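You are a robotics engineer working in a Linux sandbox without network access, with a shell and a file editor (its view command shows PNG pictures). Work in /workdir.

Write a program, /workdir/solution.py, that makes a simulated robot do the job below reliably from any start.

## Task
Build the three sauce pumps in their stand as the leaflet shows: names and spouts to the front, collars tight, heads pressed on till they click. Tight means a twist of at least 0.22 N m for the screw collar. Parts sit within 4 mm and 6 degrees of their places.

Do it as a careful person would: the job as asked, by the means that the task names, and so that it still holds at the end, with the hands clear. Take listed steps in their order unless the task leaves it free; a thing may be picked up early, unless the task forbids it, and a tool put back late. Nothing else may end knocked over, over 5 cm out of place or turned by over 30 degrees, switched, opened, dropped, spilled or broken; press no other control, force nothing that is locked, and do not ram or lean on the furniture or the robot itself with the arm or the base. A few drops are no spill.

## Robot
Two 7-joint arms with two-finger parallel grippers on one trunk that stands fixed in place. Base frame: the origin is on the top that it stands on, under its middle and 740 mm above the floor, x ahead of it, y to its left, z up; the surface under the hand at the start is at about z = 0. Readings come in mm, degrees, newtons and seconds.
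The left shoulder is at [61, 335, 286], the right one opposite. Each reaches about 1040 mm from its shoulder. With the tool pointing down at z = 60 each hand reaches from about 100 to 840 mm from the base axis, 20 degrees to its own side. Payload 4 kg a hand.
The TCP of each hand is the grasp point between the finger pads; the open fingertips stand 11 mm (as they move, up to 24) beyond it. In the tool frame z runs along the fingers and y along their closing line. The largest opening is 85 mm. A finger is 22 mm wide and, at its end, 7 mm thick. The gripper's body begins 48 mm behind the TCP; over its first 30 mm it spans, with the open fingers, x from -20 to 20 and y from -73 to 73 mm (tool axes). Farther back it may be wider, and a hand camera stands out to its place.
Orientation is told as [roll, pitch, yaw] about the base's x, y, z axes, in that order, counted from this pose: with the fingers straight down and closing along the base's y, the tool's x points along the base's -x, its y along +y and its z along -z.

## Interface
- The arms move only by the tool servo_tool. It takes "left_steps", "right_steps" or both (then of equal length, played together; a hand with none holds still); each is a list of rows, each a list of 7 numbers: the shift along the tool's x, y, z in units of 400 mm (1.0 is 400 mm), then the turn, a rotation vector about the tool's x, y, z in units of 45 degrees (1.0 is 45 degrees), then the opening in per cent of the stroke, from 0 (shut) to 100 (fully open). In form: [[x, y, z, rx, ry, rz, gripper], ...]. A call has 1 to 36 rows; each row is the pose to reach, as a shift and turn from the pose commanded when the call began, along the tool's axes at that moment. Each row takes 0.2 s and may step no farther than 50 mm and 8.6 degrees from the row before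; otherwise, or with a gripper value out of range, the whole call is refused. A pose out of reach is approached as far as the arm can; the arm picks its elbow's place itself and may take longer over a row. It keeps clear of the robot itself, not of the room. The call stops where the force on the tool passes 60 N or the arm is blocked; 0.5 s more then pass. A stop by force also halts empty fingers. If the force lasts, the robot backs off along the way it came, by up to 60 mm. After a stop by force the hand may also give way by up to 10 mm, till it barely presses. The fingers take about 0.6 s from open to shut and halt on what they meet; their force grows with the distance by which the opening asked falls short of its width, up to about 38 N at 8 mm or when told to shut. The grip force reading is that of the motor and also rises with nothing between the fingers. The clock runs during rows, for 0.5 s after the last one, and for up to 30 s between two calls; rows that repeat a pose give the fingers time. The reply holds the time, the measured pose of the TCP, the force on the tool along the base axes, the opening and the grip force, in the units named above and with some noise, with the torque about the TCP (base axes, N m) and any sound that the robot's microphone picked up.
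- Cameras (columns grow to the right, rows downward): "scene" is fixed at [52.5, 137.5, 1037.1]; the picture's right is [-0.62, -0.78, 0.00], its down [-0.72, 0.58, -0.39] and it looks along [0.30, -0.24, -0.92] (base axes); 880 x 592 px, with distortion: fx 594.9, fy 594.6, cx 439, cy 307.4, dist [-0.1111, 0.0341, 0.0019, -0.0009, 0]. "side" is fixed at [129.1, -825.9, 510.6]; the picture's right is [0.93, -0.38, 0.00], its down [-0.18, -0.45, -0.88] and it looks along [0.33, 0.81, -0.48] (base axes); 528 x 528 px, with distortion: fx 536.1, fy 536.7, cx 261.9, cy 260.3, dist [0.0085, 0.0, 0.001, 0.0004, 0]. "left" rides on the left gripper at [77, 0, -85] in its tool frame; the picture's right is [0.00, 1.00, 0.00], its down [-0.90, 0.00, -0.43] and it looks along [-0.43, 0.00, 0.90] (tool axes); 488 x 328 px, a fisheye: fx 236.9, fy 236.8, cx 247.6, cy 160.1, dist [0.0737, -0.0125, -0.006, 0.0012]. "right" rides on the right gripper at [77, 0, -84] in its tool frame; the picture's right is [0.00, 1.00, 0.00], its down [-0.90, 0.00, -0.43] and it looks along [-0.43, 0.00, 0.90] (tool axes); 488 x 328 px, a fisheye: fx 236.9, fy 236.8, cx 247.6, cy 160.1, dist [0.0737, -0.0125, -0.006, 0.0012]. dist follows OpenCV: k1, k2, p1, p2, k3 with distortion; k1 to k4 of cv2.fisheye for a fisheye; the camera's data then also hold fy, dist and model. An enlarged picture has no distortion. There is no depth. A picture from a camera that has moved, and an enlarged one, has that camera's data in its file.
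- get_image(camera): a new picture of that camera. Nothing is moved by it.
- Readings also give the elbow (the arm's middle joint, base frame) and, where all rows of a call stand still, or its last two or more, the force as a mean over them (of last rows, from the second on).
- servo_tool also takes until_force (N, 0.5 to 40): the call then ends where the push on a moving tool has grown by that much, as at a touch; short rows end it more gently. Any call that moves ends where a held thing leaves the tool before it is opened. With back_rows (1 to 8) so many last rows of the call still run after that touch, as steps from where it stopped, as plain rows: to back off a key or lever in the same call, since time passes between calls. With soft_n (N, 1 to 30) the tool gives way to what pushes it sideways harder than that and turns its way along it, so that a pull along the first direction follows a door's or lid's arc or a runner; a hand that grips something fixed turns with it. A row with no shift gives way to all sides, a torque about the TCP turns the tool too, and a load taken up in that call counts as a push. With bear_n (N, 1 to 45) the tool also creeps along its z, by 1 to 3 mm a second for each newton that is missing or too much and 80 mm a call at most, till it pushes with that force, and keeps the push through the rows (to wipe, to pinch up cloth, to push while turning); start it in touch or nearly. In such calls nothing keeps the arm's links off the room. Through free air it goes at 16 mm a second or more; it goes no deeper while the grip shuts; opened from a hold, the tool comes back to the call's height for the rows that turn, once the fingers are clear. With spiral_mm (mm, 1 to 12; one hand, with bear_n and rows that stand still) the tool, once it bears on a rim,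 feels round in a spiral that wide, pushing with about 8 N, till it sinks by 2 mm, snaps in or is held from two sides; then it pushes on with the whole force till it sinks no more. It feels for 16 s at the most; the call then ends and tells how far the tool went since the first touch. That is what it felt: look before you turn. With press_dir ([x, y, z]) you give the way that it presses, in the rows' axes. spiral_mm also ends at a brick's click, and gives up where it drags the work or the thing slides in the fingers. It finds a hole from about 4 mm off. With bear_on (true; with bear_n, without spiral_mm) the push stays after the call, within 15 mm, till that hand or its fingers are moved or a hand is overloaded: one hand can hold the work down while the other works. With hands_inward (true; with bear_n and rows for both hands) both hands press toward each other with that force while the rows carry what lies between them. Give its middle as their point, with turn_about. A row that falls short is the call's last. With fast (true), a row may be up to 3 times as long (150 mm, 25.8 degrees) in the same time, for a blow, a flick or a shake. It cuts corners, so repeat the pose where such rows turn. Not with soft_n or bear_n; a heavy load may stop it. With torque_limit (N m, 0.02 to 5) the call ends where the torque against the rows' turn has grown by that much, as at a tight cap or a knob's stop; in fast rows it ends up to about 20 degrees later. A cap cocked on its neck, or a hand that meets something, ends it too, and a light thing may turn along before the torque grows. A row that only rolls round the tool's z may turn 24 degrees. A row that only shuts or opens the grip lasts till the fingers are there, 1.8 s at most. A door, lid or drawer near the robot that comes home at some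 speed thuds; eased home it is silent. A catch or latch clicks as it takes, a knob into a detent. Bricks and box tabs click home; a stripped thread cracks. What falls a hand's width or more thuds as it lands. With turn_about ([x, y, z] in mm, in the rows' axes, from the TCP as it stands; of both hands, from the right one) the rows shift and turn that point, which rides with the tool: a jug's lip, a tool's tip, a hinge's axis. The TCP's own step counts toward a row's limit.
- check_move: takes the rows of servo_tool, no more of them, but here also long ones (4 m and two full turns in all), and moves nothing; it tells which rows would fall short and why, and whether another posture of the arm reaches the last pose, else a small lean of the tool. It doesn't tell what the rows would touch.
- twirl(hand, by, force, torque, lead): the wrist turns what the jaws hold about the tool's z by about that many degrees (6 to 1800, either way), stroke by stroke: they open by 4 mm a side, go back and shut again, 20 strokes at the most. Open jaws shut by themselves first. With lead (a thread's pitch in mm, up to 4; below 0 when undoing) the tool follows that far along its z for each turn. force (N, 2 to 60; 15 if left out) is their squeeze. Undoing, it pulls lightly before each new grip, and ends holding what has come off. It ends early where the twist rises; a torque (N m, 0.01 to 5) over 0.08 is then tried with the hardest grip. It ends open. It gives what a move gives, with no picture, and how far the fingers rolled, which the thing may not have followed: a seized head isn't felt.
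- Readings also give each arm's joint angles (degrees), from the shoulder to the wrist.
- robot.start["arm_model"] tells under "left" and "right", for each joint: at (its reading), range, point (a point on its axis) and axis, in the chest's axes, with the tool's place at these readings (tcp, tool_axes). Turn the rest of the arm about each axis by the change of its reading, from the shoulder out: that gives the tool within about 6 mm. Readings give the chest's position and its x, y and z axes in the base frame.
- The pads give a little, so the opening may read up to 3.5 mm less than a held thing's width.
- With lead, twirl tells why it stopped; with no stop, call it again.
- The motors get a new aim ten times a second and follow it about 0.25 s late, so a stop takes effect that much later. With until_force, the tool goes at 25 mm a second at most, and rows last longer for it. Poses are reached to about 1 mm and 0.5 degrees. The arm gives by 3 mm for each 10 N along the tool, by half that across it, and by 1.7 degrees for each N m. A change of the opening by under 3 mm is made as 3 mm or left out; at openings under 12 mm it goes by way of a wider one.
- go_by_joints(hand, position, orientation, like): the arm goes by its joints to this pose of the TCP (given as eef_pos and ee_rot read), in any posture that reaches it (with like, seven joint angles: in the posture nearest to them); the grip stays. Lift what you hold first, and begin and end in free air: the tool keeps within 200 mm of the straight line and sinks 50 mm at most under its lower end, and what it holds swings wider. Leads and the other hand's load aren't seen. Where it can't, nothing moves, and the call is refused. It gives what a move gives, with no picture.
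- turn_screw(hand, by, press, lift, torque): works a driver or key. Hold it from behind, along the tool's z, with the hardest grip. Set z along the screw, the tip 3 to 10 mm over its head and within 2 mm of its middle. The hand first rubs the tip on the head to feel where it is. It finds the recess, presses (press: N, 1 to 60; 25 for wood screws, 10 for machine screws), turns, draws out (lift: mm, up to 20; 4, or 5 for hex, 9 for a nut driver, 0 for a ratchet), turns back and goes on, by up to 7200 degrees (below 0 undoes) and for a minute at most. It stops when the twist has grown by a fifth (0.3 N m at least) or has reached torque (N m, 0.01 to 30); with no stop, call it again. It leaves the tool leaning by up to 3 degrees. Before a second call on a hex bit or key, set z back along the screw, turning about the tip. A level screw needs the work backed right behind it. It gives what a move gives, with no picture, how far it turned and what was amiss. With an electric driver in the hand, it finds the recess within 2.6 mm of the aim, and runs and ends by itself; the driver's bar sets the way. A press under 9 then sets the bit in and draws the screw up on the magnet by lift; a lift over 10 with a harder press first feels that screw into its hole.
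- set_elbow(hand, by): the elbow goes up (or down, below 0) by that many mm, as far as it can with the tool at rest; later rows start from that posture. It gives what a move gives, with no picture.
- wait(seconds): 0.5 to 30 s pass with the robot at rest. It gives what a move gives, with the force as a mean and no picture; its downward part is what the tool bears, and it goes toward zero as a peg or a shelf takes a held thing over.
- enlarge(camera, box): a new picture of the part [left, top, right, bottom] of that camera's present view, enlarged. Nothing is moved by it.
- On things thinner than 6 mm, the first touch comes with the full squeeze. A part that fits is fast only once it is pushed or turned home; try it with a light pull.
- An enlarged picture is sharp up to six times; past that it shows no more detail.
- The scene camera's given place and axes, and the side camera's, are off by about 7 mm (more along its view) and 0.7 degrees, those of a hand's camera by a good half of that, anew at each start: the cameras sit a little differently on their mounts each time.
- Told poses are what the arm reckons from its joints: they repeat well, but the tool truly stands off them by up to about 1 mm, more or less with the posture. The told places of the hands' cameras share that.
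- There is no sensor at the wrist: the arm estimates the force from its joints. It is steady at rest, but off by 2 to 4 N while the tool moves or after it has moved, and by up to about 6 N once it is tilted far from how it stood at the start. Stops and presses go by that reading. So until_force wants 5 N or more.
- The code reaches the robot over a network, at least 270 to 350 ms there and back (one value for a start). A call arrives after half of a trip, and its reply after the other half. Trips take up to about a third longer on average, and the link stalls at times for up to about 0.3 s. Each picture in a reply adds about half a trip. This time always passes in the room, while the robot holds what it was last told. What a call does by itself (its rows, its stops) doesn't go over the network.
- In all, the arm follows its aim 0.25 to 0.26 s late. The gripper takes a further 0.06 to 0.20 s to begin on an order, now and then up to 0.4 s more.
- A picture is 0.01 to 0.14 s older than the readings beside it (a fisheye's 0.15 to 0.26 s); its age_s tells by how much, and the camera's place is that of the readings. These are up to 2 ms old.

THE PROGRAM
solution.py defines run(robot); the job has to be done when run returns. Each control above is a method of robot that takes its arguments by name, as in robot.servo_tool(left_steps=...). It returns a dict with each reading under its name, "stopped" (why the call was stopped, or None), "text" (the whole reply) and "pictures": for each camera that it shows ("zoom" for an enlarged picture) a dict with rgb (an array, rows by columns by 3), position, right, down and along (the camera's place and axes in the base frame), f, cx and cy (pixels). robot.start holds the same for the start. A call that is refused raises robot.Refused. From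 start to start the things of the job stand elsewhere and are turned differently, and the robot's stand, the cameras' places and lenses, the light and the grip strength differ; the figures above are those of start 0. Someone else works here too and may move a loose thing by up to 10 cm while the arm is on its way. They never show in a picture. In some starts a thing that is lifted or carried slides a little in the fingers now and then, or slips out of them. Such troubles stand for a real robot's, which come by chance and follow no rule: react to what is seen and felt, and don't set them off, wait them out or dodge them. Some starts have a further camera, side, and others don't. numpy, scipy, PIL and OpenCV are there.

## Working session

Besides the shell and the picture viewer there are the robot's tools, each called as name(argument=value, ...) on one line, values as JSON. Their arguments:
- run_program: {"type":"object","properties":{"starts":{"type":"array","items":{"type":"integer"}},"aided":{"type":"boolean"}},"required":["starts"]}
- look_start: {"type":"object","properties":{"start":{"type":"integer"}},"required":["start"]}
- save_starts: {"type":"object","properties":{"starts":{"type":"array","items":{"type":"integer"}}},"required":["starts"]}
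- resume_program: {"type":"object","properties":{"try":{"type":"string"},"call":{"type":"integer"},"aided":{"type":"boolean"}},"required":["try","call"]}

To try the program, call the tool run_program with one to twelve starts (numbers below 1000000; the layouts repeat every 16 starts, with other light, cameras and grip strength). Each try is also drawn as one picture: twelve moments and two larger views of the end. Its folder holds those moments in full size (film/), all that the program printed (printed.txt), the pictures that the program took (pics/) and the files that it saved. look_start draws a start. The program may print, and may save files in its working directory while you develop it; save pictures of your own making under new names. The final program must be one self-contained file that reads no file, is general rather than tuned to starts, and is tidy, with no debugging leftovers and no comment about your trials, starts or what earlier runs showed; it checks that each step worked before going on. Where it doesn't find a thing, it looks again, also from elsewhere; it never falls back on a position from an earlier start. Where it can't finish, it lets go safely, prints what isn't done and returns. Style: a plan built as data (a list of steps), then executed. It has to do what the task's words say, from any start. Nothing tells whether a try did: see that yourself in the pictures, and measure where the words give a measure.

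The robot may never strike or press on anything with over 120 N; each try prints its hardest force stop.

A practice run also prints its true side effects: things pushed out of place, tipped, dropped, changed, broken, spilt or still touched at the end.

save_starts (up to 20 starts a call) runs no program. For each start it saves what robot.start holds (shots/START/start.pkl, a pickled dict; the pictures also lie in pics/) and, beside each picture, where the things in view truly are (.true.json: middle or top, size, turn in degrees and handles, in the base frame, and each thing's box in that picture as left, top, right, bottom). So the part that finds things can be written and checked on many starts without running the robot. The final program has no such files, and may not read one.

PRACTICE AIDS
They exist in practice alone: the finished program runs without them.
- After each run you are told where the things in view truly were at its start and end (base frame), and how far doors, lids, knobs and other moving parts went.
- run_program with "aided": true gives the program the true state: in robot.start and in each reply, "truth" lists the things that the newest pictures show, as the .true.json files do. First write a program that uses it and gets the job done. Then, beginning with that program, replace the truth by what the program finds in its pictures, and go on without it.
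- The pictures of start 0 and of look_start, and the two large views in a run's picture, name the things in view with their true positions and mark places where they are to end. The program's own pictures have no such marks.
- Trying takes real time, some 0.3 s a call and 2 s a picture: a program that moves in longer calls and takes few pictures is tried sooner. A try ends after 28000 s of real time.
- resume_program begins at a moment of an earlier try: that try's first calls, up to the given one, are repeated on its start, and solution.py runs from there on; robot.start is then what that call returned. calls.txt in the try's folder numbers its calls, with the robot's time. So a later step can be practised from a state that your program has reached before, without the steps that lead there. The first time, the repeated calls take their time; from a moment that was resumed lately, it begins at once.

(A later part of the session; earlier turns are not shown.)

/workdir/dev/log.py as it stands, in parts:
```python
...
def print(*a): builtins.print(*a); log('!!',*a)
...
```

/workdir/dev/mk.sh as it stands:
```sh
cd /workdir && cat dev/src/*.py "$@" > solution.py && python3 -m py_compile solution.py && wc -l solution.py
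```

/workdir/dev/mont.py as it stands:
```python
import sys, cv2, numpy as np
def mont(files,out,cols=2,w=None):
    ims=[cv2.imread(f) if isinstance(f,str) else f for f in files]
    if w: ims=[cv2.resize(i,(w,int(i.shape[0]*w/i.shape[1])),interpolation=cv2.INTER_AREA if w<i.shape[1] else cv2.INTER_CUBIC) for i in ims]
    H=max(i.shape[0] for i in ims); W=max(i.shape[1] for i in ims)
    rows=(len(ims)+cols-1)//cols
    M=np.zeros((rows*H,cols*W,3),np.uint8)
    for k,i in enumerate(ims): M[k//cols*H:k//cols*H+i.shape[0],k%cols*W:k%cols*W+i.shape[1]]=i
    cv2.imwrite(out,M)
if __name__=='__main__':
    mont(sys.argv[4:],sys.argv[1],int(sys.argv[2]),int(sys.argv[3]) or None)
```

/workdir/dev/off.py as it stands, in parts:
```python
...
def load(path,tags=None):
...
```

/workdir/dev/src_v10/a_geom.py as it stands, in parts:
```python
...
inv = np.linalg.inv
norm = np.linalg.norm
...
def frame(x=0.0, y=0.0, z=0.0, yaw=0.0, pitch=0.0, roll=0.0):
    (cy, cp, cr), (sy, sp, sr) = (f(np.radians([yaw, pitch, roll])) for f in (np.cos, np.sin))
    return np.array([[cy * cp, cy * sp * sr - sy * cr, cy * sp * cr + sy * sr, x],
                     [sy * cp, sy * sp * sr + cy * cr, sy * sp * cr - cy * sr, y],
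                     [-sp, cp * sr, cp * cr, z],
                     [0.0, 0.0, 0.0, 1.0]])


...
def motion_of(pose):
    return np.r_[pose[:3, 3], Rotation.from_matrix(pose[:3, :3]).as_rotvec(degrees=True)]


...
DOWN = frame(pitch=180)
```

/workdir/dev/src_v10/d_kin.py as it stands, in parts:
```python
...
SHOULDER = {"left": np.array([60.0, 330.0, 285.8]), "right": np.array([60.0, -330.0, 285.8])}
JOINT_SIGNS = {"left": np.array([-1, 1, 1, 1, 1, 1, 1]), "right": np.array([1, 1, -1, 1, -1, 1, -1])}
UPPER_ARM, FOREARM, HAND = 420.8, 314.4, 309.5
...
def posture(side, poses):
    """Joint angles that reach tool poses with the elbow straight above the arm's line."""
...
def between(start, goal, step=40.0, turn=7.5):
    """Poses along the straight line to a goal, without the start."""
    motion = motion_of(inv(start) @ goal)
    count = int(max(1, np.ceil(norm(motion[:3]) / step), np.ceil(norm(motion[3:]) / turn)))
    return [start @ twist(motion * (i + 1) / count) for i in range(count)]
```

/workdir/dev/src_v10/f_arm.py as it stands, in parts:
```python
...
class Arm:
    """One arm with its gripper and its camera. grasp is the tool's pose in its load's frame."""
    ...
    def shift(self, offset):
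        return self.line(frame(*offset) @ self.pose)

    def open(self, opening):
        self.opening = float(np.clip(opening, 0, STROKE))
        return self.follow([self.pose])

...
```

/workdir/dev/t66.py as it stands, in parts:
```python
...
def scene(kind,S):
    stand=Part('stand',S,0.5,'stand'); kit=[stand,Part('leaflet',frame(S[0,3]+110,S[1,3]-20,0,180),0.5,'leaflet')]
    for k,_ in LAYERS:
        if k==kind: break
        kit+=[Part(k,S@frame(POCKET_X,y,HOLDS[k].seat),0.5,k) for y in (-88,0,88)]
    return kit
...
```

```bash
cd /workdir; cat > dev/p1.py <<'E'
def run(robot):
    np.set_printoptions(precision=1,suppress=True,linewidth=200)
    print(robot.start['text'][:1500])
    robot.start['pictures']={s:robot.get_image(camera=s)['pictures'][s] for s in ('left','right')}
    L,R=Arm(robot,'left'),Arm(robot,'right')
    print('usual',JOINT_SIGNS['left']*posture('left',L.pose)[0])
    def chk(arm,poses,name):
        ms=[motion_of(inv(arm.pose)@p) for p in poses]
        rows=[[*(m[:3]/400).tolist(),*(m[3:]/45).tolist(),100.] for m in ms]
        r=robot.check_move(**{arm.side+'_steps':rows}); print('CHECK',name,r['text'][:500],[k for k in r if k not in ('text',)][:30])
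    for d in ([0,0,240],[0,200,0],[150,0,0],[100,200,100]):
        chk(L,between(L.pose,frame(*d)@L.pose),d)
    L.shift([0,0,240]); print(L.readings['text'][:1200])
    L.shift([40,100,0]); print(L.readings['text'][:1200])
    L.shift([0,0,200]); print(L.readings['text'][:1200])
E
sh dev/mk.sh dev/p1.py
```

```text
1911 solution.py
```

resume_program(try="034_start136", call=111)

```text
start 136: the program ran to its end; ended at 285 s after 9 calls; force stops 0; side effects: none; picture: runs/035_start136/film.png
truly, at the start (base frame, mm): pump stand middle [415.0, -524.0, 13.0], turned -90.0 degrees; steak crock middle [542.0, -153.0, 39.0], turned 96.0 degrees; pump barrel middle [266.0, -864.0, 45.0], turned 65.0 degrees; pump plunger middle [396.0, -793.0, 30.0], turned -89.0 degrees; chili crock middle [157.0, -394.0, 39.0], turned -80.0 degrees; pump barrel middle [209.0, -708.0, 45.0], turned 63.0 degrees; pump plunger middle [462.0, -792.0, 30.0], turned -89.0 degrees; mustard crock middle [469.0, -321.0, 39.0], turned -53.0 degrees; pump barrel middle [330.0, -905.0, 45.0], turned 14.0 degrees; pump plunger middle [528.0, -791.0, 30.0], turned -89.0 degrees; drip pan middle [208.0, -546.0, 9.0], turned -134.0 degrees; screw collar middle [338.0, -292.0, 9.0], turned -180.0 degrees; pump head middle [324.0, -758.0, 11.0], turned -1.0 degrees; screw collar middle [304.0, -369.0, 9.0], turned 86.0 degrees; pump head middle [407.0, -712.0, 11.0], turned 62.0 degrees; screw collar middle [337.0, -189.0, 9.0], turned 63.0 degrees
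truly, at the end (base frame, mm): pump stand middle [415.0, -524.0, 13.0], turned -90.0 degrees; steak crock middle [441.0, -437.0, 47.0], turned -90.0 degrees; pump barrel middle [266.0, -864.0, 45.0], turned 65.0 degrees; pump plunger middle [396.0, -793.0, 30.0], turned -89.0 degrees; chili crock middle [157.0, -394.0, 39.0], turned -80.0 degrees; pump barrel middle [209.0, -708.0, 45.0], turned 63.0 degrees; pump plunger middle [462.0, -792.0, 30.0], turned -89.0 degrees; mustard crock middle [469.0, -321.0, 39.0], turned -53.0 degrees; pump barrel middle [330.0, -905.0, 45.0], turned 14.0 degrees; pump plunger middle [528.0, -791.0, 30.0], turned -89.0 degrees; drip pan middle [208.0, -546.0, 9.0], turned -134.0 degrees; screw collar middle [338.0, -292.0, 9.0], turned -180.0 degrees; pump head middle [324.0, -758.0, 11.0], turned -1.0 degrees; screw collar middle [304.0, -369.0, 9.0], turned 86.0 degrees; pump head middle [407.0, -712.0, 11.0], turned 62.0 degrees; screw collar middle [337.0, -189.0, 9.0], turned 63.0 degrees
'stopped', 'left hand would fall short', 'pictures']
CHECK [100, 200, 100] every row is in reach ['stopped', 'every row is in reach', 'pictures']
t: 280.6
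left_eef_pos: [209.7, -349.7, 115.3]
left_ee_rot: [-0.2, 0.1, -139.2]
left_contact_force: [1.4, -1.4, 0.2]
left_ft_torque: [0.19, 0.23, -0.12]
left_width: 85.3
left_grip_force: 0.0
left_joint angles: [84.0, 66.6, 28.8, 30.8, -26.2, 86.1, -110.5]
left_elbow: [107.1, -54.9, 449.8]
left hand out of reach, approached as far as the arm can: row 1 (row 1: the arm would meet the other arm; short by 24.0 mm and 0.0 degrees)
right_eef_pos: [358.2, -627.8, 320.2]
right_ee_rot: [0.1, 0.1, 45.2]
right_contact_force: [-0.8, 1.6, -0.1]
right_ft_torque: [-0.07, 0.1, 0.11]
right_width: 65.1
right_grip_force: 0.2
right_joint angles: [-15.9, 17.6, 40.3, 86.6, -11.4, 80.1, -77.9]
right_elbow: [184.0, -372.0, 685.9]
left joints allow a turn about the tool's z of: [300.0, -70.0]
chest position: [-0.1, -0.0, 285.9]
chest axes: [[1.0, 0.0, 0.0], [0.0, 1.0, 0.0], [0.0, 0.0, 1.0]]
t: 282.4
left_eef_pos: [249.2, -249.6, 115.3]
left_ee_rot: [-0.2, 0.1, -139.2]
left_contact_force: [0.0, -1.2, -1.0]
left_ft_torque: [0.1, 0.12, -0.05]
left_width: 85.3
left_grip_force: 0.1
left_joint angles: [85.5, 52.4, 30.2, 64.7, -25.3, 69.1, -97.1]
left_elbow: [93.0, -4.1, 540.1]
right_eef_pos: [358.2, -627.7, 320.2]
right_ee_rot: [0.1, 0.1, 45.2]
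right_contact_force: [-0.7, 1.6, -0.4]
right_ft_torque: [-0.08, 0.12, 0.11]
right_width: 65.1
right_grip_force: 0.0
right_joint angles: [-15.9, 17.6, 40.3, 86.6, -11.4, 80.1, -77.9]
right_elbow: [184.0, -372.0, 685.9]
left joints allow a turn about the tool's z of: [310.0, -90.0]
chest position: [-0.1, -0.0, 285.9]
chest axes: [[1.0, 0.0, 0.0], [0.0, 1.0, 0.0], [0.0, 0.0, 1.0]]
t: 285.3
left_eef_pos: [250.2, -249.7, 315.5]
left_ee_rot: [-0.2, 0.1, -139.2]
left_contact_force: [-0.5, -1.2, -1.1]
left_ft_torque: [0.15, 0.01, -0.01]
left_width: 85.3
left_grip_force: 0.2
left_joint angles: [81.1, 46.4, 30.7, 37.4, -21.9, 100.0, -103.5]
left_elbow: [114.1, 28.2, 573.9]
right_eef_pos: [358.2, -627.8, 320.2]
right_ee_rot: [0.1, 0.1, 45.2]
right_contact_force: [-0.7, 1.6, -0.2]
right_ft_torque: [-0.06, 0.12, 0.1]
right_width: 65.1
right_grip_force: 0.1
right_joint angles: [-15.9, 17.6, 40.3, 86.6, -11.4, 80.1, -77.9]
right_elbow: [184.0, -373.2, 685.9]
left joints allow a turn about the tool's z of: [290.0, -80.0]
chest position: [-0.1, -0.0, 285.9]
chest axes: [[1.0, 0.0, 0.0], [0.0, 1.0, 0.0], [0.0, 0.0, 1.0]]
```

```bash
cd /workdir; head -30 runs/035_start136/printed.txt | cut -c1-600; grep -h "would meet\|would touch\|itself" runs/*/log.txt | sed 's/[0-9.]\+/N/g' | cut -c1-200 | sort | uniq -c | sort -rn | head -20; grep -l "would meet" runs/*/log.txt
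```

```text
t: 277.3
left_eef_pos: [209.5, -349.3, 109.2]
left_ee_rot: [-0.2, 0.2, -139.2]
left_contact_force: [1.8, -2.1, -2.4]
left_ft_torque: [0.36, 0.22, -0.01]
left_width: 85.3
left_grip_force: 0.2
left_joint angles: [84.1, 66.9, 28.8, 31.4, -26.3, 85.4, -110.3]
left_elbow: [105.8, -55.0, 448.2]
right_eef_pos: [358.1, -627.8, 320.3]
right_ee_rot: [0.1, 0.1, 45.2]
right_contact_force: [-0.7, 1.6, -0.2]
right_ft_torque: [-0.07, 0.12, 0.11]
right_width: 65.1
right_grip_force: 0.0
right_joint angles: [-15.9, 17.6, 40.3, 86.6, -11.4, 80.1, -77.9]
right_elbow: [184.0, -372.0, 685.9]
left joints allow a turn about the tool's z of: [300.0, -70.0]
chest position: [-0.1, -0.0, 285.9]
chest axes: [[1.0, 0.0, 0.0], [0.0, 1.0, 0.0], [0.0, 0.0, 1.0]]
usual [  77.6   66.1    0.    30.7    0.1   83.5 -118.4]
CHECK [0, 0, 240] left hand would fall short: row 1, 2, 3, 4, 5, 6 (row 1: the arm would meet the other arm; short by 34.0 mm and 0.0 degrees; no clear posture reaches the last pose from here; it does with the tool turned by [-30.0, 2.0, 0.0] degrees about the base axes) ['stopped', 'left hand would fall short', 'pictures']
CHECK [0, 200, 0] every row is in reach ['stopped', 'every row is in reach', 'pictures']
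CHECK [150, 0, 0] left hand would fall short: row 3, 4 (row 3: joint 4 at its end (1 is at the shoulder); short by 10.0 mm and 0.0 degrees; no clear posture reaches the last pose from here; it does with the tool turned by [-11.0, -10.0, 0.0] degrees about the base axes) ['stopped', 'left hand would fall short', 'pictures']
CHECK [100, 200, 100] every row is in reach ['stopped', 'every row is in reach', 'pictures']
t: 280.6
left_eef_pos: [209.7, -349.7, 115.3]
left_ee_rot: [-0.2, 0.1, -139.2]
left_contact_force: [1.4, -1.4, 0.2]
left_ft_torque: [0.19, 0.23, -0.12]
```

```bash
cd /workdir; ls -d runs/*_start{8,24,40,56,72,88,104,120} 2>/dev/null; for d in $(ls -d runs/*_start{8,24,40,56,72,88,104,120} 2>/dev/null); do if [ -f $d/log.txt ]; then echo $d; awk '/==== STEP chili crock/{f=1} /==== STEP mustard crock/{f=0} f' $d/log.txt | cut -c1-210 | head -40; fi; done | tail -90
```

```text
runs/012_start24
runs/014_start72
runs/017_start72
runs/022_start104
runs/029_start120
!! chili crock: its name can't be made out
   #121 picture 56 f 766
  refit find_name 1 True chili [ 157.2 -393.5    0. ] yaw 12.3 lean 0.0 sc 0.65 | true-est [-0.2 -0.5  0. ] dyaw 178 tilt 0 z [0.0, 78.0]
  strokes [3.9 nan nan nan]
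!! chili crock: its name can't be made out
   #122 l park servo 36  t 290 [208.4 475.6 202.4] [  0.2  -0.3 169.7] F [-0.6  0.2 -0.1] w 85.2 q [ 19 -12  55 134  13  54  38] 
   #123 l park servo 10  t 295 [209.3 639.5 316.9] [  0.4   0.  155. ] F [-1.8  0.7 -1.5] w 85.2 q [ -4  10  72 100 -10  77 102] 
   #124 l park set_e  {'by': 300} t 297 [209.7 639.3 316.7] [  0.4   0.  155. ] F [-1.8 -0.2  0.6] w 85.2 q [-38   6  30 100  -3  76  93] 
runs/017_start72
==== STEP chili crock real 617
   #110 r find_name/park servo 20  t 266 [ 383.8 -586.3  145.9] [ -0.1  -0.3 114.8] F [1.9 1.1 0.3] w 65.1 q [-27  26  17 107 -10  49 -17] 
   #111 r find_name/park servo 13  t 269 [ 357.1 -626.7  320.4] [-0.2 -0.1 44.8] F [ 3.9 -1.2 -1.5] w 65.1 q [-16  17  41  87 -11  80 -78] 
   #112 r find_name/park set_e  {'by': 300} t 271 [ 357.1 -627.   320.2] [-0.1 -0.1 45. ] F [ 1.  -0.4  2.1] w 65.1 q [-38  15  10  86  -3  79 -87] 
   #113 l find_name servo 36  t 281 [ 283.4 -170.7  206.5] [   0.1    0.  -147.5] F [ 0.   2.1 -0.1] w 85.2 q [ 72  37  11  73  -7  70 -93] 
   #114 l find_name servo 8  t 283 [ 210.3 -348.8  111.6] [   0.    -0.2 -138.7] F [-1.9  1.6  1.8] w 85.2 q [  80   65   12   32  -11   83 -115] 
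   #115 picture 50 f 777
  refit find_name 1 True chili [ 157.8 -392.8    0. ] yaw 13.2 lean 0.0 sc 0.66 | true-est [-0.8 -1.2  0. ] dyaw 177 tilt 0 z [0.0, 78.0]
  strokes 0.041
  named False chili [ 157.8 -392.8    0. ] yaw 13.2 lean 0.0 sc 0.66 | true-est [-0.8 -1.2  0. ] dyaw 177 tilt 0 z [0.0, 78.0]
   #116 l peek/park servo 36  t 294 [422.9 503.  205.8] [  0.    0.1 144.5] F [-1.7  1.1 -0.9] w 85.2 q [-12  19  18 104  -7  58  68] 
   #117 l peek/park servo 8  t 296 [370.7 610.9 321.1] [ -0.2   0.  132.1] F [-1.4  0.7 -1.4] w 85.2 q [-27  15  20  87  -5  79  96] 
   #118 r pick/peek servo 16  t 301 [ 159.  -398.1  116.3] [  0.5 -45.  102.9] F [ 1.6 -0.2  1. ] w 74.1 q [-70  34 -11 130  -7  60 -12] 
   #119 picture 51 f 584
  refit pick 1 True chili [ 157.1 -393.4    0. ] yaw 10.2 lean 0.0 sc 0.66 | true-est [-0.1 -0.6  0. ] dyaw 180 tilt 0 z [0.0, 78.0]
   #120 r pick servo 2  t 303 [ 158.4 -399.7  100.6] [ -0.3 -44.9 100.3] F [ 2.1  0.6 -0.9] w 74.1 q [-72  36 -10 131  -8  56 -10] 
   #121 picture 52 f 569
  refit pick 2 True chili [ 157.  -392.7    0. ] yaw 10.3 lean 0.0 sc 0.67 | true-est [-0.  -1.3  0. ] dyaw 180 tilt 0 z [0.0, 78.0]
   #122 r pick/align servo 4 {'until_force': 8} t 306 [ 157.8 -398.6   80.5] [ -0.3 -45.  100.8] F [2.8 2.9 1.3] w 74.1 q [-72  40 -11 132  -8  52 -11] 
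   #123 r pick/align servo 1 {'until_force': 8} t 307 [ 157.6 -398.7   78.5] [  0.3 -45.3  99.9] F [ 2.6 -0.2  1.5] w 74.1 q [-72  41 -10 131  -8  52 -11] 
   #124 r pick/align servo 1 {'until_force': 8} t 308 [ 158.  -398.6   75.9] [  0.2 -44.6 100. ] F [3.6 0.5 0.6] w 74.1 q [-72  41 -10 132  -8  51 -11] 
   #125 r pick/lower servo 7 {'until_force': 7} t 310 [ 158.7 -398.2   56.2] [ -0.3 -45.  100.8] F [1.9 1.3 0.8] w 74.1 q [-72  45 -10 132  -8  48 -10] 
  -> 0.33977531836463726
   #126 r pick servo 1  t 312 [ 158.7 -398.2   56.2] [ -0.3 -44.9 100.8] F [1.4 0.9 1.3] w 56.1 q [-72  45 -10 132  -8  48 -10] 
   #127 r put_down servo 21  t 318 [ 284.6 -657.3   84.1] [  -0.4  -45.  -149.8] F [-0.3  0.8  1. ] w 56.1 q [-38  49 -16 102  50  73  21] 
   #128 picture 53 f 432
  inhand False chili [ 279.5 -659.9   27.9] yaw 119.9 lean 0.3 sc 0.67 | true-est [1.4 1.1 0.1] dyaw 179 tilt 0 z [28.0, 106.0]
   #129 r put_down/align servo 3 {'until_force': 8} t 322 [ 284.6 -657.    70.7] [  -0.4  -45.  -149.9] F [2.5 0.8 2.1] w 56.1 q [-38  50 -16 102  50  72  20] 
   #130 r put_down/align servo 1 {'until_force': 8} t 323 [ 285.  -657.8   68.6] [   0.5  -45.2 -150.1] F [ 1.7 -0.6  2. ] w 56.1 q [-38  50 -15 102  51  71  19] 
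   #131 r put_down/align servo 1 {'until_force': 8} t 324 [ 284.7 -656.5   66.3] [   0.2  -44.7 -150.4] F [ 0.4 -0.6  0.9] w 56.1 q [-38  50 -15 102  50  71  19] 
   #132 r put_down/align servo 1 {'until_force': 8} t 325 [ 285.1 -657.    64.8] [  -0.4  -44.9 -149.4] F [ 1.  -1.7 -0.2] w 56.1 q [-38  51 -15 102  51  71  19] 
   #133 r put_down/lower servo 6 {'until_force': 7} t 328 [ 285.1 -658.    56.2] [  -0.3  -45.1 -149.5] F [ 0.5 -1.5  2.1] w 56.1 q [-38  52 -15 102  51  70  19] stopped in row 6 (right hand): the force on the 
  -> -4.263256414560601e-14
   #134 r put_down servo 1  t 329 [ 285.1 -658.1   56.1] [  -0.3  -45.1 -150. ] F [ 0.8 -1.   2.5] w 65.1 q [-38  52 -15 101  51  71  19] 
   #135 r put_down servo 2  t 330 [ 285.1 -657.6  101.7] [   0.   -45.1 -150.2] F [ 0.3 -0.2  1.6] w 65.1 q [-38  46 -16 101  48  74  22] 
  setback its name can't be made out where it stood
!! chili crock: its name can't be made out where it stood
   #136 r find_name servo 21  t 336 [ 243.1 -637.2  117.3] [ 8.1 14.1 56.7] F [-0.2 -1.1  0.1] w 85.2 q [-37  26  12 117  16  43 -88] 
   #137 r find_name servo 11  t 339 [ 219.5 -626.6  109.6] [  0.1   0.3 -29.9] F [ 2.  -0.2  0.8] w 85.2 q [ -42   23   26  124  -16   37 -131] 
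   #138 picture 54 f 780
runs/022_start104
==== STEP chili crock real 712
   #108 r find_name/park servo 20  t 271 [ 384.4 -586.9  145. ] [ -0.1  -0.1 114.7] F [1.9 2.2 0.8] w 65.2 q [-22  26  22 107 -13  49 -14] 
   #109 r find_name/park servo 13  t 275 [ 357.6 -627.1  320.6] [-0.2  0.  45.3] F [0.9 1.8 0.6] w 65.2 q [-11  18  47  87 -13  80 -76] 
   #110 r find_name/park set_e  {'by': 300} t 276 [ 358.1 -626.9  320.4] [-0.1  0.  45.4] F [1.2 1.1 2.1] w 65.2 q [-21  16  32  87  -9  79 -80] 
   #111 l find_name servo 36  t 285 [ 282.  -170.6  205.4] [  -0.3   -0.1 -147.6] F [-0.7  2.8 -0.6] w 85.2 q [ 80  38  27  74 -18  72 -85] 
   #112 l find_name servo 8  t 288 [ 208.4 -347.7  110.7] [  -0.1    0.  -138.7] F [0.6 0.1 1.2] w 85.2 q [  84   66   26   33  -23   84 -111] 
   #113 picture 50 f 789
  refit find_name 1 True chili [ 156.9 -393.     0. ] yaw 13.2 lean 0.0 sc 0.69
  strokes 0.038
  named False chili [ 156.9 -393.     0. ] yaw 13.2 lean 0.0 sc 0.69
  way right cost 51 lean 45 turn 90
   #114 l peek/park servo 36  t 298 [425.5 503.4 202.8] [  0.4   0.  144.2] F [-0.7  0.5  0.7] w 85.2 q [ -1  21  33 104 -14  59  75] 
   #115 l peek/park servo 8  t 300 [373.2 611.6 318.8] [  0.1  -0.1 132. ] F [0.5 3.4 0.8] w 85.2 q [-19  17  31  87  -9  79  99] 
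   #116 r pick/peek servo 15  t 304 [ 164.6 -427.2   96.3] [  0.2 -45.3 103. ] F [-0.8 -0.8  2.1] w 74.0 q [-57  38   9 126 -14  62   2] 
   #117 picture 51 f 721
  refit pick 1 True chili [ 157.5 -392.8    0. ] yaw 9.8 lean 0.0 sc 0.76
   #118 r pick servo 3  t 306 [ 158.6 -399.4  101.6] [ -0.1 -44.7 100.1] F [-2.  -2.1  1.2] w 74.0 q [-58  36   9 132 -17  58   2] 
   #119 picture 52 f 605
  refit pick 2 True chili [ 157.4 -392.4    0. ] yaw 10.0 lean 0.0 sc 0.76
   #120 r pick/align servo 5 {'until_force': 8} t 310 [ 158.2 -397.5   81.1] [ -0.1 -44.8 100.1] F [-3.1 -1.6  3.4] w 74.0 q [-58  39   9 132 -18  55   4] 
   #121 r pick/align servo 1 {'until_force': 8} t 311 [ 158.4 -399.1   77.3] [  0.2 -45.2  99.5] F [-1.1 -2.   1. ] w 74.0 q [-58  40   9 132 -18  54   4] 
   #122 r pick/align servo 1 {'until_force': 8} t 312 [ 158.8 -397.4   76. ] [  0.2 -45.1 100.1] F [-1.1 -1.6  0.6] w 74.0 q [-58  40   8 132 -18  54   4] 
   #123 r pick/align servo 1 {'until_force': 8} t 313 [ 158.3 -398.3   74.1] [ -0.3 -45.  100.1] F [-2.5 -0.5  2.1] w 74.0 q [-59  41   8 132 -18  54   4] 
   #124 r pick/lower servo 7 {'until_force': 7} t 316 [ 158.6 -398.4   55.5] [ -0.3 -45.  100.1] F [-1.1  0.1  2.4] w 74.0 q [-59  44   8 132 -20  50   6] 
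  -> -0.3602246816353656
   #125 r pick servo 1  t 318 [ 158.6 -398.5   55.7] [  0.2 -45.1  99.7] F [-1.5  1.6  2.2] w 56.0 q [-59  44   8 132 -19  51   5] 
   #126 r put_down servo 21  t 323 [ 285.6 -655.9   85.8] [   0.3  -45.2 -150.1] F [4.1 2.6 0.4] w 56.0 q [-25  47   3 102  39  64  30] 
   #127 picture 53 f 462
  inhand False chili [ 280.1 -659.3   30.1] yaw 120.1 lean 0.3 sc 0.76
   #128 r put_down/align servo 4 {'until_force': 8} t 328 [ 285.1 -657.1   71.8] [  -0.2  -44.8 -149.8] F [ 1.7  1.4 -1.5] w 56.0 q [-26  48   3 102  39  63  30] 
   #129 r put_down/align servo 1 {'until_force': 8} t 329 [ 285.3 -657.4   66.9] [   0.3  -45.1 -150.2] F [2.4 1.5 0. ] w 56.0 q [-26  49   2 102  41  63  28] 
   #130 r put_down/align servo 1 {'until_force': 8} t 330 [ 286.2 -656.2   65.8] [  -0.2  -44.8 -149.8] F [ 1.7  2.4 -1.5] w 56.0 q [-26  49   2 102  40  63  28] 
   #131 r put_down/align servo 1 {'until_force': 8} t 331 [ 285.  -657.2   64.5] [   0.3  -45.1 -150.2] F [ 0.9  1.9 -2.3] w 56.0 q [-26  49   2 102  41  62  28] 
   #132 r put_down/align servo 1 {'until_force': 8} t 332 [ 285.9 -656.6   61.2] [  -0.2  -44.8 -149.8] F [ 0.7  2.5 -1. ] w 56.0 q [-26  50   2 102  40  62  28] 
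   #133 r put_down/lower servo 3 {'until_force': 7} t 334 [ 285.1 -656.8   55.7] [   0.1  -45.1 -150.1] F [2.  3.  1.5] w 56.0 q [-26  50   2 102  41  62  27] stopped in row 3 (right hand): the force on the too
  -> 0.0
   #134 r put_down servo 1  t 335 [ 285.1 -656.8   55.7] [   0.1  -45.1 -150.1] F [1.8 3.2 1.2] w 65.2 q [-26  50   2 102  41  62  27] 
   #135 r put_down servo 2  t 336 [ 285.  -657.4  101. ] [   0.1  -45.  -150.1] F [ 1.6  2.3 -2.1] w 65.2 q [-26  45   2 102  40  66  31] 
  setback its name can't be made out where it stood
!! chili crock: its name can't be made out where it stood
```

```bash
cd /workdir; cat dev/off.py | head -40; ls shots | tr '\n' ' '; ls dev/*.py | tr '\n' ' '; python - <<'E'
import json,glob,os,numpy as np
rows={}
for d in sorted(glob.glob('shots/*'),key=lambda s:int(s.split('/')[-1])):
    s=int(d.split('/')[-1])
    f=glob.glob(d+'/**/*scene.true.json',recursive=True)
    if not f: continue
    t=json.load(open(f[0]))
    t=t if isinstance(t,list) else t.get('things',t)
    out=[]
    for x in t:
        c=np.array(x.get('centre',x.get('middle')))
        for side,y in (('L',330),('R',-330)):
            r=np.hypot(c[0]-60,c[1]-y)
            if r<190: out.append('%s %s r%.0f (%.0f,%.0f)'%(x['name'],side,r,c[0],c[1]))
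    print(s,s%16,out)
E
```

```text
import sys,pickle,time,glob,os
sys.path.insert(0,'/workdir/dev')
from mont import mont
for _f in sorted(glob.glob('/workdir/dev/src/*.py')):
    exec(compile(open(_f).read(),_f,'exec'))
np.set_printoptions(precision=2,suppress=True,linewidth=170)
def draw(view,parts,others=(),up=2,match=None):
    im=cv2.resize(view.rgb[:,:,::-1],None,fx=up,fy=up,interpolation=cv2.INTER_CUBIC)
    m=cv2.resize(view.clear(),None,fx=up,fy=up,interpolation=cv2.INTER_NEAREST)
    im[cv2.Canny(m*255,50,100)>0]=(255,0,0)
    for p in parts:
        pts,px,n,g=view.edges(p,[*parts,*others],step_for(p))
        for u in px: cv2.circle(im,tuple(np.int32(((u+0.5)*up-0.5)*16)),12,(0,255,0),-1,cv2.LINE_AA,4)
    return im
KN={'pump stand':'stand','pump barrel':'barrel','pump plunger':'plunger','screw collar':'collar','pump head':'head','drip pan':'pan'}
def from_truth(t):
    k=KN.get(t['name'],'crock' if 'crock' in t['name'] else None)
    if k is None: return None
    T=frame(t['centre'][0],t['centre'][1],t['foot_top_z'][0],t['yaw']-90)
    if k=='head': T=T@frame(-24)
    p=Part(k,T); p.name=t['name']; p.tilt=t['tilt']; return p
def truth_parts(tr): return [p for p in map(from_truth,tr) if p]
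def load(path,tags=None):
    d=pickle.load(open(path,'rb'))
    mounts={'left':np.eye(4),'right':np.eye(4)}
    vs=[]
    for v in d['views']:
        if v['side'] not in mounts or 'dist' in v['pic'] and v['pic']['dist'] is not None: continue
        if tags and v['tag'] not in tags: continue
        w=View(v['pic'],mounts[v['side']],v['tool'],v['width']); w.rgb=v['pic']['rgb']; w.side=v['side']; w.tag=v['tag']; w.truth=v.get('truth'); vs.append(w)
    return vs,mounts,truth_parts(d['truth'])
def pp(p): return '%s xyz %s yaw %.1f lean %.1f score %.2f'%(p.kind,p.pose[:3,3],yaw_of(p.pose),lean_of(p.pose),p.score)
def pinhole(p,f=200,size=(900,640)):
    K=np.array([[p['f'],0,p['cx']],[0,p['fy'],p['cy']],[0,0,1]]); K2=np.array([[f,0,size[0]/2],[0,f,size[1]/2],[0,0,1.]])
    if p['model']=='fisheye': m=cv2.fisheye.initUndistortRectifyMap(K,np.array(p['dist']),np.eye(3),K2,size,cv2.CV_32FC1)
    else: m=cv2.initUndistortRectifyMap(K,np.array(p['dist']),np.eye(3),K2,size,cv2.CV_32FC1)
    q={k:v for k,v in p.items() if k not in('dist','model')}
    q.update(rgb=cv2.remap(p['rgb'],m[0],m[1],cv2.INTER_CUBIC),f=f,cx=size[0]/2,cy=size[1]/2); return q
def load2(run):
    d=pickle.load(open(glob.glob(f'/workdir/runs/{run}/data.pkl')[0],'rb'))
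0 1 10 11 12 13 14 15 16 17 18 19 2 20 21 22 23 24 25 26 27 28 29 3 30 31 33 36 4 49 5 52 6 7 8 9 dev/app.py dev/e.py dev/e1.py dev/e2.py dev/e3.py dev/e4.py dev/e5.py dev/e6.py dev/ed.py dev/kin.py dev/lib0.py dev/log.py dev/m1.py dev/m2.py dev/mont.py dev/off.py dev/offjob.py dev/p1.py dev/res.py dev/res2.py dev/show.py dev/solution_v10.py dev/solution_v9.py dev/state.py dev/t1.py dev/t10.py dev/t11.py dev/t12.py dev/t13.py dev/t14.py dev/t15.py dev/t16.py dev/t17.py dev/t18.py dev/t19.py dev/t2.py dev/t20.py dev/t21.py dev/t22.py dev/t23.py dev/t24.py dev/t25.py dev/t26.py dev/t27.py dev/t28.py dev/t29.py dev/t3.py dev/t30.py dev/t31.py dev/t32.py dev/t33.py dev/t34.py dev/t35.py dev/t36.py dev/t37.py dev/t38.py dev/t39.py dev/t4.py dev/t40.py dev/t41.py dev/t42.py dev/t5.py dev/t50.py dev/t51.py dev/t52.py dev/t53.py dev/t54.py dev/t55.py dev/t56.py dev/t57.py dev/t58.py dev/t59.py dev/t6.py dev/t60.py dev/t61.py dev/t62.py dev/t63.py dev/t64.py dev/t65.py dev/t66.py dev/t67.py dev/t68.py dev/t69.py dev/t7.py dev/t70.py dev/t71.py dev/t8.py dev/t9.py dev/t_kin.py dev/v.py dev/x1.py dev/x2.py dev/x3.py dev/x4.py dev/x5.py dev/x6.py dev/x7.py 0 0 ['pump barrel R r168 (214,-397)']
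1 1 ['drip pan R r158 (145,-463)']
2 2 []
3 3 ['pump barrel R r157 (207,-384)', 'drip pan R r155 (151,-205)', 'pump head R r179 (237,-304)']
4 4 ['pump barrel R r113 (148,-401)', 'pump barrel R r182 (233,-387)', 'pump head R r167 (186,-220)']
5 5 ['steak crock L r177 (235,305)', 'pump head R r188 (219,-229)']
6 6 ['mustard crock L r135 (194,314)', 'pump barrel R r114 (169,-363)']
7 7 ['pump barrel R r139 (137,-446)', 'screw collar R r187 (226,-243)', 'screw collar R r130 (141,-228)']
8 8 ['chili crock R r116 (157,-394)']
9 9 ['screw collar R r158 (191,-242)']
10 10 ['drip pan R r134 (172,-403)']
11 11 ['steak crock L r186 (242,370)']
12 12 ['pump barrel R r182 (214,-427)', 'pump head R r182 (236,-285)']
13 13 ['pump head R r167 (226,-352)']
14 14 ['screw collar R r163 (222,-309)']
15 15 ['mustard crock L r147 (206,317)']
16 0 ['pump barrel R r168 (214,-397)']
17 1 ['drip pan R r158 (145,-463)']
18 2 []
19 3 ['pump barrel R r158 (208,-384)', 'drip pan R r155 (151,-205)', 'pump head R r179 (237,-304)']
20 4 ['pump barrel R r113 (148,-401)', 'pump barrel R r182 (233,-387)', 'pump head R r167 (186,-220)']
21 5 ['steak crock L r177 (235,305)', 'pump head R r188 (219,-229)']
22 6 ['mustard crock L r135 (194,314)', 'pump barrel R r114 (169,-363)']
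23 7 ['pump barrel R r139 (137,-446)', 'screw collar R r187 (226,-243)', 'screw collar R r130 (141,-228)']
24 8 ['chili crock R r116 (157,-394)']
25 9 ['screw collar R r158 (191,-242)']
26 10 ['drip pan R r134 (172,-403)']
27 11 ['steak crock L r186 (242,370)']
28 12 ['pump barrel R r182 (214,-427)', 'pump head R r182 (236,-285)']
29 13 ['pump head R r167 (226,-352)']
30 14 ['screw collar R r163 (222,-309)']
31 15 ['mustard crock L r147 (206,317)']
33 1 ['drip pan R r158 (145,-463)']
36 4 ['pump barrel R r113 (148,-401)', 'pump barrel R r182 (233,-387)', 'pump head R r167 (186,-220)']
49 1 ['drip pan R r158 (145,-463)']
52 4 ['pump barrel R r113 (148,-401)', 'pump barrel R r182 (233,-387)', 'pump head R r167 (186,-220)']
```

```bash
cd /workdir/dev; cat > t72.py <<'E'
from off import *
import re,collections
res=collections.defaultdict(list)
for f in sorted(glob.glob('/workdir/runs/0[12][0-9]_*/log.txt')+glob.glob('/workdir/runs/03*/log.txt')):
    run=f.split('/')[-2]
    if int(run[:3])<17: continue
    for m in re.finditer(r'^   #(\d+) ([lr]) (\S*) servo.*? t (\d+) \[(.*?)\] \[(.*?)\]',open(f).read(),re.M):
        side={'l':'left','r':'right'}[m[2]]; other={'l':'right','r':'left'}[m[2]]
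        pose=frame(*map(float,m[5].split()),*list(map(float,m[6].split()))[::-1])@DOWN
        w=pose[:3,3]-HAND*pose[:3,2]-SHOULDER[other]
        marg=norm(w[:2])-0.3*w[2]
        if marg<190: res[(int(run.split('start')[1])%16,side,m[3])].append((marg,run,m[1],pose[:3,3].round()))
for k,v in sorted(res.items(),key=lambda kv:min(x[0] for x in kv[1])):
    b=min(v,key=lambda x:x[0]); print(k,len(v),'%.0f'%b[0],*b[1:])
E
python t72.py; grep -h "stopped on its way\|no clear way" /workdir/runs/0{1[7-9],2,3}*/printed.txt | sort | uniq -c
```

```text
(15, 'right', 'pick/peek') 11 83 021_start95 257 [182. 306. 114.]
(2, 'right', 'pick/peek') 2 84 020_start82 342 [197. 292. 174.]
(6, 'right', 'find_name') 7 87 022_start102 145 [195. 310. 140.]
(5, 'right', 'pick/peek') 5 89 020_start85 86 [190. 313. 114.]
(15, 'right', 'find_name') 20 98 021_start95 251 [207. 313. 139.]
(1, 'left', 'survey/orbit') 5 99 025_start113 58 [ 192. -231.  201.]
(4, 'left', 'pick/peek') 10 106 022_start100 196 [ 216. -328.  145.]
(15, 'right', 'pick') 8 107 033_start127 178 [205. 317.  99.]
(4, 'left', 'pick') 15 108 022_start100 198 [ 231. -382.  143.]
(8, 'left', 'find_name') 2 110 022_start104 112 [ 208. -348.  111.]
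(6, 'left', 'pick/peek') 3 111 020_start86 243 [ 168. -362.  158.]
(4, 'left', 'pick/align') 20 112 022_start100 200 [ 232. -383.  124.]
(15, 'right', 'pick/align') 16 113 020_start95 169 [205. 316.  78.]
(11, 'right', 'pick/peek') 9 116 021_start91 478 [207. 297.  88.]
(15, 'left', 'pick/peek') 8 118 025_start111 240 [ 225. -282.  160.]
(6, 'left', 'pick') 6 120 020_start86 246 [ 173. -361.  143.]
(4, 'left', 'pick/lower') 6 121 022_start100 203 [ 231. -383.   99.]
(15, 'right', 'pick/lower') 4 122 025_start111 221 [205. 317.  53.]
(14, 'left', 'survey/orbit') 7 123 025_start110 54 [ 150. -151.  233.]
(6, 'left', 'pick/align') 11 125 020_start86 250 [ 171. -361.  119.]
(7, 'left', 'survey/orbit') 6 125 022_start103 53 [ 150. -150.  230.]
(13, 'right', 'pick/peek') 2 127 025_start109 89 [167. 180. 167.]
(3, 'left', 'pick/peek') 6 128 025_start115 631 [ 175. -216.   91.]
(13, 'left', 'pick') 6 128 030_start109 5 [ 185. -233.   78.]
(5, 'left', 'seek/overview') 6 128 020_start85 579 [ 232. -217.  230.]
(8, 'left', 'survey/orbit') 6 132 022_start104 56 [ 161. -148.  228.]
(5, 'right', 'find_name') 9 132 022_start101 78 [240. 304. 141.]
(6, 'left', 'pick/lower') 2 132 020_start86 253 [ 172. -362.   99.]
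(13, 'left', 'pick/align') 14 133 025_start109 577 [ 185. -234.   59.]
(10, 'left', 'pick/peek') 2 133 033_start122 281 [ 304. -296.   79.]
(13, 'right', 'find_name') 4 136 020_start93 99 [157. 181. 110.]
(0, 'left', 'pick') 10 137 020_start64 222 [ 215. -394.  145.]
(3, 'right', 'pick/peek') 2 139 017_start67 161 [126. 142. 171.]
(15, 'right', 'seek/scan') 1 140 033_start127 264 [178. 115. 319.]
(0, 'right', 'seek/scan') 4 140 017_start64 407 [178. 115. 320.]
(0, 'left', 'set_in/peek') 4 140 021_start64 269 [ 437. -140.  194.]
(10, 'left', 'seek/overview') 3 141 022_start106 269 [ 255. -233.  230.]
(5, 'right', 'pick') 6 141 021_start85 89 [235. 304.  99.]
(13, 'left', 'pick/lower') 3 141 030_start109 12 [ 185. -234.   33.]
(11, 'right', 'seek/scan') 3 141 021_start91 661 [179. 115. 320.]
(9, 'right', 'seek/scan') 3 141 021_start73 626 [179. 114. 320.]
(14, 'right', 'seek/scan') 5 142 017_start78 594 [178. 115. 320.]
(5, 'right', 'seek/scan') 3 142 020_start85 609 [180. 114. 319.]
(6, 'right', 'pick/peek') 2 144 020_start86 168 [195. 312. 115.]
(10, 'right', 'seek/scan') 2 145 033_start122 602 [180. 114. 322.]
(12, 'left', 'pick/peek') 8 145 020_start92 199 [ 180. -171.  157.]
(0, 'left', 'pick/align') 22 145 025_start112 230 [ 215. -393.  124.]
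(5, 'right', 'pick/align') 9 145 022_start101 90 [235. 306.  79.]
(10, 'left', 'take_stock/close_views') 3 146 033_start122 285 [ 243. -232.  130.]
(6, 'right', 'pick') 4 146 022_start102 153 [194. 314. 100.]
(11, 'right', 'put_down') 6 148 021_start91 362 [271. -26. 139.]
(13, 'left', 'pick/peek') 3 148 030_start109 3 [ 162. -178.   93.]
(9, 'left', 'survey/orbit') 5 150 022_start105 55 [ 190. -143.  227.]
(3, 'right', 'find_name') 2 150 017_start67 154 [121. 148. 111.]
(6, 'right', 'pick/align') 9 152 022_start102 156 [193. 316.  77.]
(0, 'left', 'pick/lower') 4 153 025_start112 233 [ 216. -393.   98.]
(5, 'right', 'pick/lower') 3 154 021_start85 96 [234. 304.  54.]
(4, 'right', 'pick/peek') 1 154 017_start68 347 [ 62.  32. 435.]
(3, 'left', 'pick') 6 156 025_start115 633 [ 200. -206.   79.]
(11, 'right', 'put_down/align') 7 156 021_start91 355 [272. -25. 110.]
(3, 'left', 'handy_way/pick') 2 158 017_start67 600 [ 199. -206.   77.]
(0, 'left', 'pick/peek') 11 158 021_start64 261 [ 227. -360.  118.]
(6, 'right', 'pick/lower') 2 159 020_start86 176 [194. 314.  56.]
(3, 'left', 'pick/align') 19 159 025_start115 635 [ 198. -207.   58.]
(11, 'right', 'put_down/lower') 2 160 021_start91 360 [272. -25.  96.]
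(0, 'right', 'pick/peek') 2 161 025_start112 272 [196. 176. 123.]
(13, 'left', 'survey/orbit') 2 164 025_start109 61 [ 258. -211.  201.]
(11, 'left', 'pick/peek') 5 164 022_start107 184 [ 277. -287.  156.]
(14, 'left', 'find_name') 6 164 025_start110 119 [ 166. -155.  110.]
(10, 'left', 'survey/orbit') 3 164 022_start106 55 [ 174. -146.  151.]
(2, 'left', 'pick/peek') 2 165 025_start114 214 [ 206. -167.  158.]
(0, 'left', 'set_in') 1 165 021_start64 272 [ 461. -125.  205.]
(12, 'left', 'pick') 10 166 025_start108 181 [ 204. -168.  142.]
(3, 'left', 'pick/lower') 4 167 017_start67 607 [ 199. -207.   32.]
(0, 'left', 'set_in/align') 5 169 021_start64 274 [ 460. -125.  190.]
(11, 'left', 'pick') 6 171 020_start91 192 [ 278. -287.  142.]
(8, 'right', 'survey/scan') 2 171 022_start104 31 [167.  76. 320.]
(7, 'right', 'survey/scan') 2 171 017_start7 30 [167.  76. 319.]
(12, 'left', 'pick/align') 27 171 025_start108 183 [ 204. -170.  122.]
(2, 'right', 'pick') 2 171 020_start82 344 [240. 249.  68.]
(2, 'right', 'survey/scan') 2 171 020_start82 32 [168.  76. 319.]
(12, 'right', 'survey/scan') 2 172 025_start108 32 [168.  76. 319.]
(11, 'right', 'survey/scan') 3 172 022_start107 33 [168.  76. 320.]
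(0, 'right', 'survey/scan') 4 172 021_start64 31 [168.  75. 321.]
(6, 'right', 'survey/scan') 2 172 022_start102 32 [168.  76. 321.]
(9, 'right', 'survey/scan') 3 172 022_start105 30 [169.  76. 321.]
(10, 'right', 'survey/scan') 3 173 022_start106 30 [168.  76. 320.]
(4, 'left', 'seek/overview') 3 173 017_start68 689 [ 191. -118.  230.]
(1, 'right', 'survey/scan') 3 173 025_start113 30 [168.  75. 321.]
(14, 'right', 'survey/scan') 3 173 017_start78 30 [168.  74. 320.]
(5, 'right', 'survey/scan') 3 173 021_start85 32 [168.  74. 320.]
(15, 'right', 'survey/scan') 4 173 033_start127 32 [169.  75. 320.]
(2, 'right', 'pick/align') 2 174 020_start82 346 [240. 248.  49.]
(3, 'right', 'survey/scan') 2 174 017_start67 30 [169.  77. 320.]
(13, 'right', 'survey/scan') 2 174 020_start93 31 [171.  76. 321.]
(4, 'right', 'survey/scan') 2 175 017_start68 30 [170.  77. 321.]
(11, 'left', 'seek/overview') 10 176 021_start91 624 [ 276. -199.  230.]
(11, 'left', 'pick/align') 6 178 022_start107 188 [ 277. -287.  122.]
(12, 'left', 'pick/lower') 4 179 025_start108 188 [ 204. -169.   97.]
(11, 'right', 'pick') 4 181 021_start91 481 [258. 266.  70.]
(15, 'right', 'seek/overview') 3 182 021_start95 633 [249. 152. 231.]
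(15, 'right', 'handy_way/pick') 1 183 021_start95 646 [217. 146.  73.]
(15, 'left', 'pick') 3 183 020_start95 195 [ 283. -266.  142.]
(10, 'left', 'handy_way/pick') 2 184 017_start74 945 [ 266. -138.   80.]
(2, 'right', 'pick/lower') 1 185 020_start82 348 [240. 248.  24.]
(11, 'right', 'pick/align') 10 185 022_start107 307 [258. 265.  50.]
(3, 'left', 'survey/orbit') 2 186 017_start67 59 [ 279. -204.  201.]
(11, 'left', 'pick/lower') 3 186 022_start107 190 [ 278. -287.   96.]
(4, 'left', 'find_name') 2 188 017_start68 110 [ 164. -128.  110.]
(15, 'left', 'pick/align') 3 188 025_start111 245 [ 284. -264.  122.]
(1, 'left', 'pick/peek') 2 189 021_start65 669 [ 394. -164.   81.]
(12, 'left', 'seek/inspect') 1 190 025_start108 638 [ 238. -185.  113.]
      8 chili crock: the left arm stopped on its way: out of reach
      8 clearing the hands: the left arm stopped on its way: out of reach
      8 drip pan: the left arm finds no clear way
      8 drip pan: the right arm stopped on its way: out of reach
      4 mustard crock: the left arm finds no clear way
      1 mustard crock: the left arm stopped on its way: out of reach
      1 mustard plunger: the right arm stopped on its way: stopped in row 9 (right hand): the force on the tool passed its limit at 67 N (the readings are from after the stop); the commanded pose is now the measured one
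      1 steak plunger: the right arm stopped on its way: stopped in row 10 (right hand): the force on the tool passed its limit at 73 N (the readings are from after the stop); the commanded pose is now the measured one
      1 steak plunger: the right arm stopped on its way: stopped in row 10 (right hand): the force on the tool passed its limit at 91 N (the readings are from after the stop); the commanded pose is now the measured one
      1 steak plunger: the right arm stopped on its way: stopped in row 11 (right hand): the force on the tool passed its limit at 63 N (the readings are from after the stop); the commanded pose is now the measured one
      1 steak plunger: the right arm stopped on its way: stopped in row 11 (right hand): the force on the tool passed its limit at 65 N (the readings are from after the stop); the commanded pose is now the measured one
      1 steak plunger: the right arm stopped on its way: stopped in row 11 (right hand): the force on the tool passed its limit at 72 N (the readings are from after the stop); the commanded pose is now the measured one
      1 steak plunger: the right arm stopped on its way: stopped in row 13 (right hand): the force on the tool passed its limit at 102 N (the readings are from after the stop); the commanded pose is now the measured one
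      1 steak plunger: the right arm stopped on its way: stopped in row 4 (right hand): the force on the tool passed its limit at 75 N (the readings are from after the stop); the commanded pose is now the measured one
      1 the left arm finds no clear way
      2 the right arm stopped on its way: out of reach
      1 the right arm stopped on its way: stopped in row 10 (right hand): the force on the tool passed its limit at 72 N (the readings are from after the stop); the commanded pose is now the measured one
```

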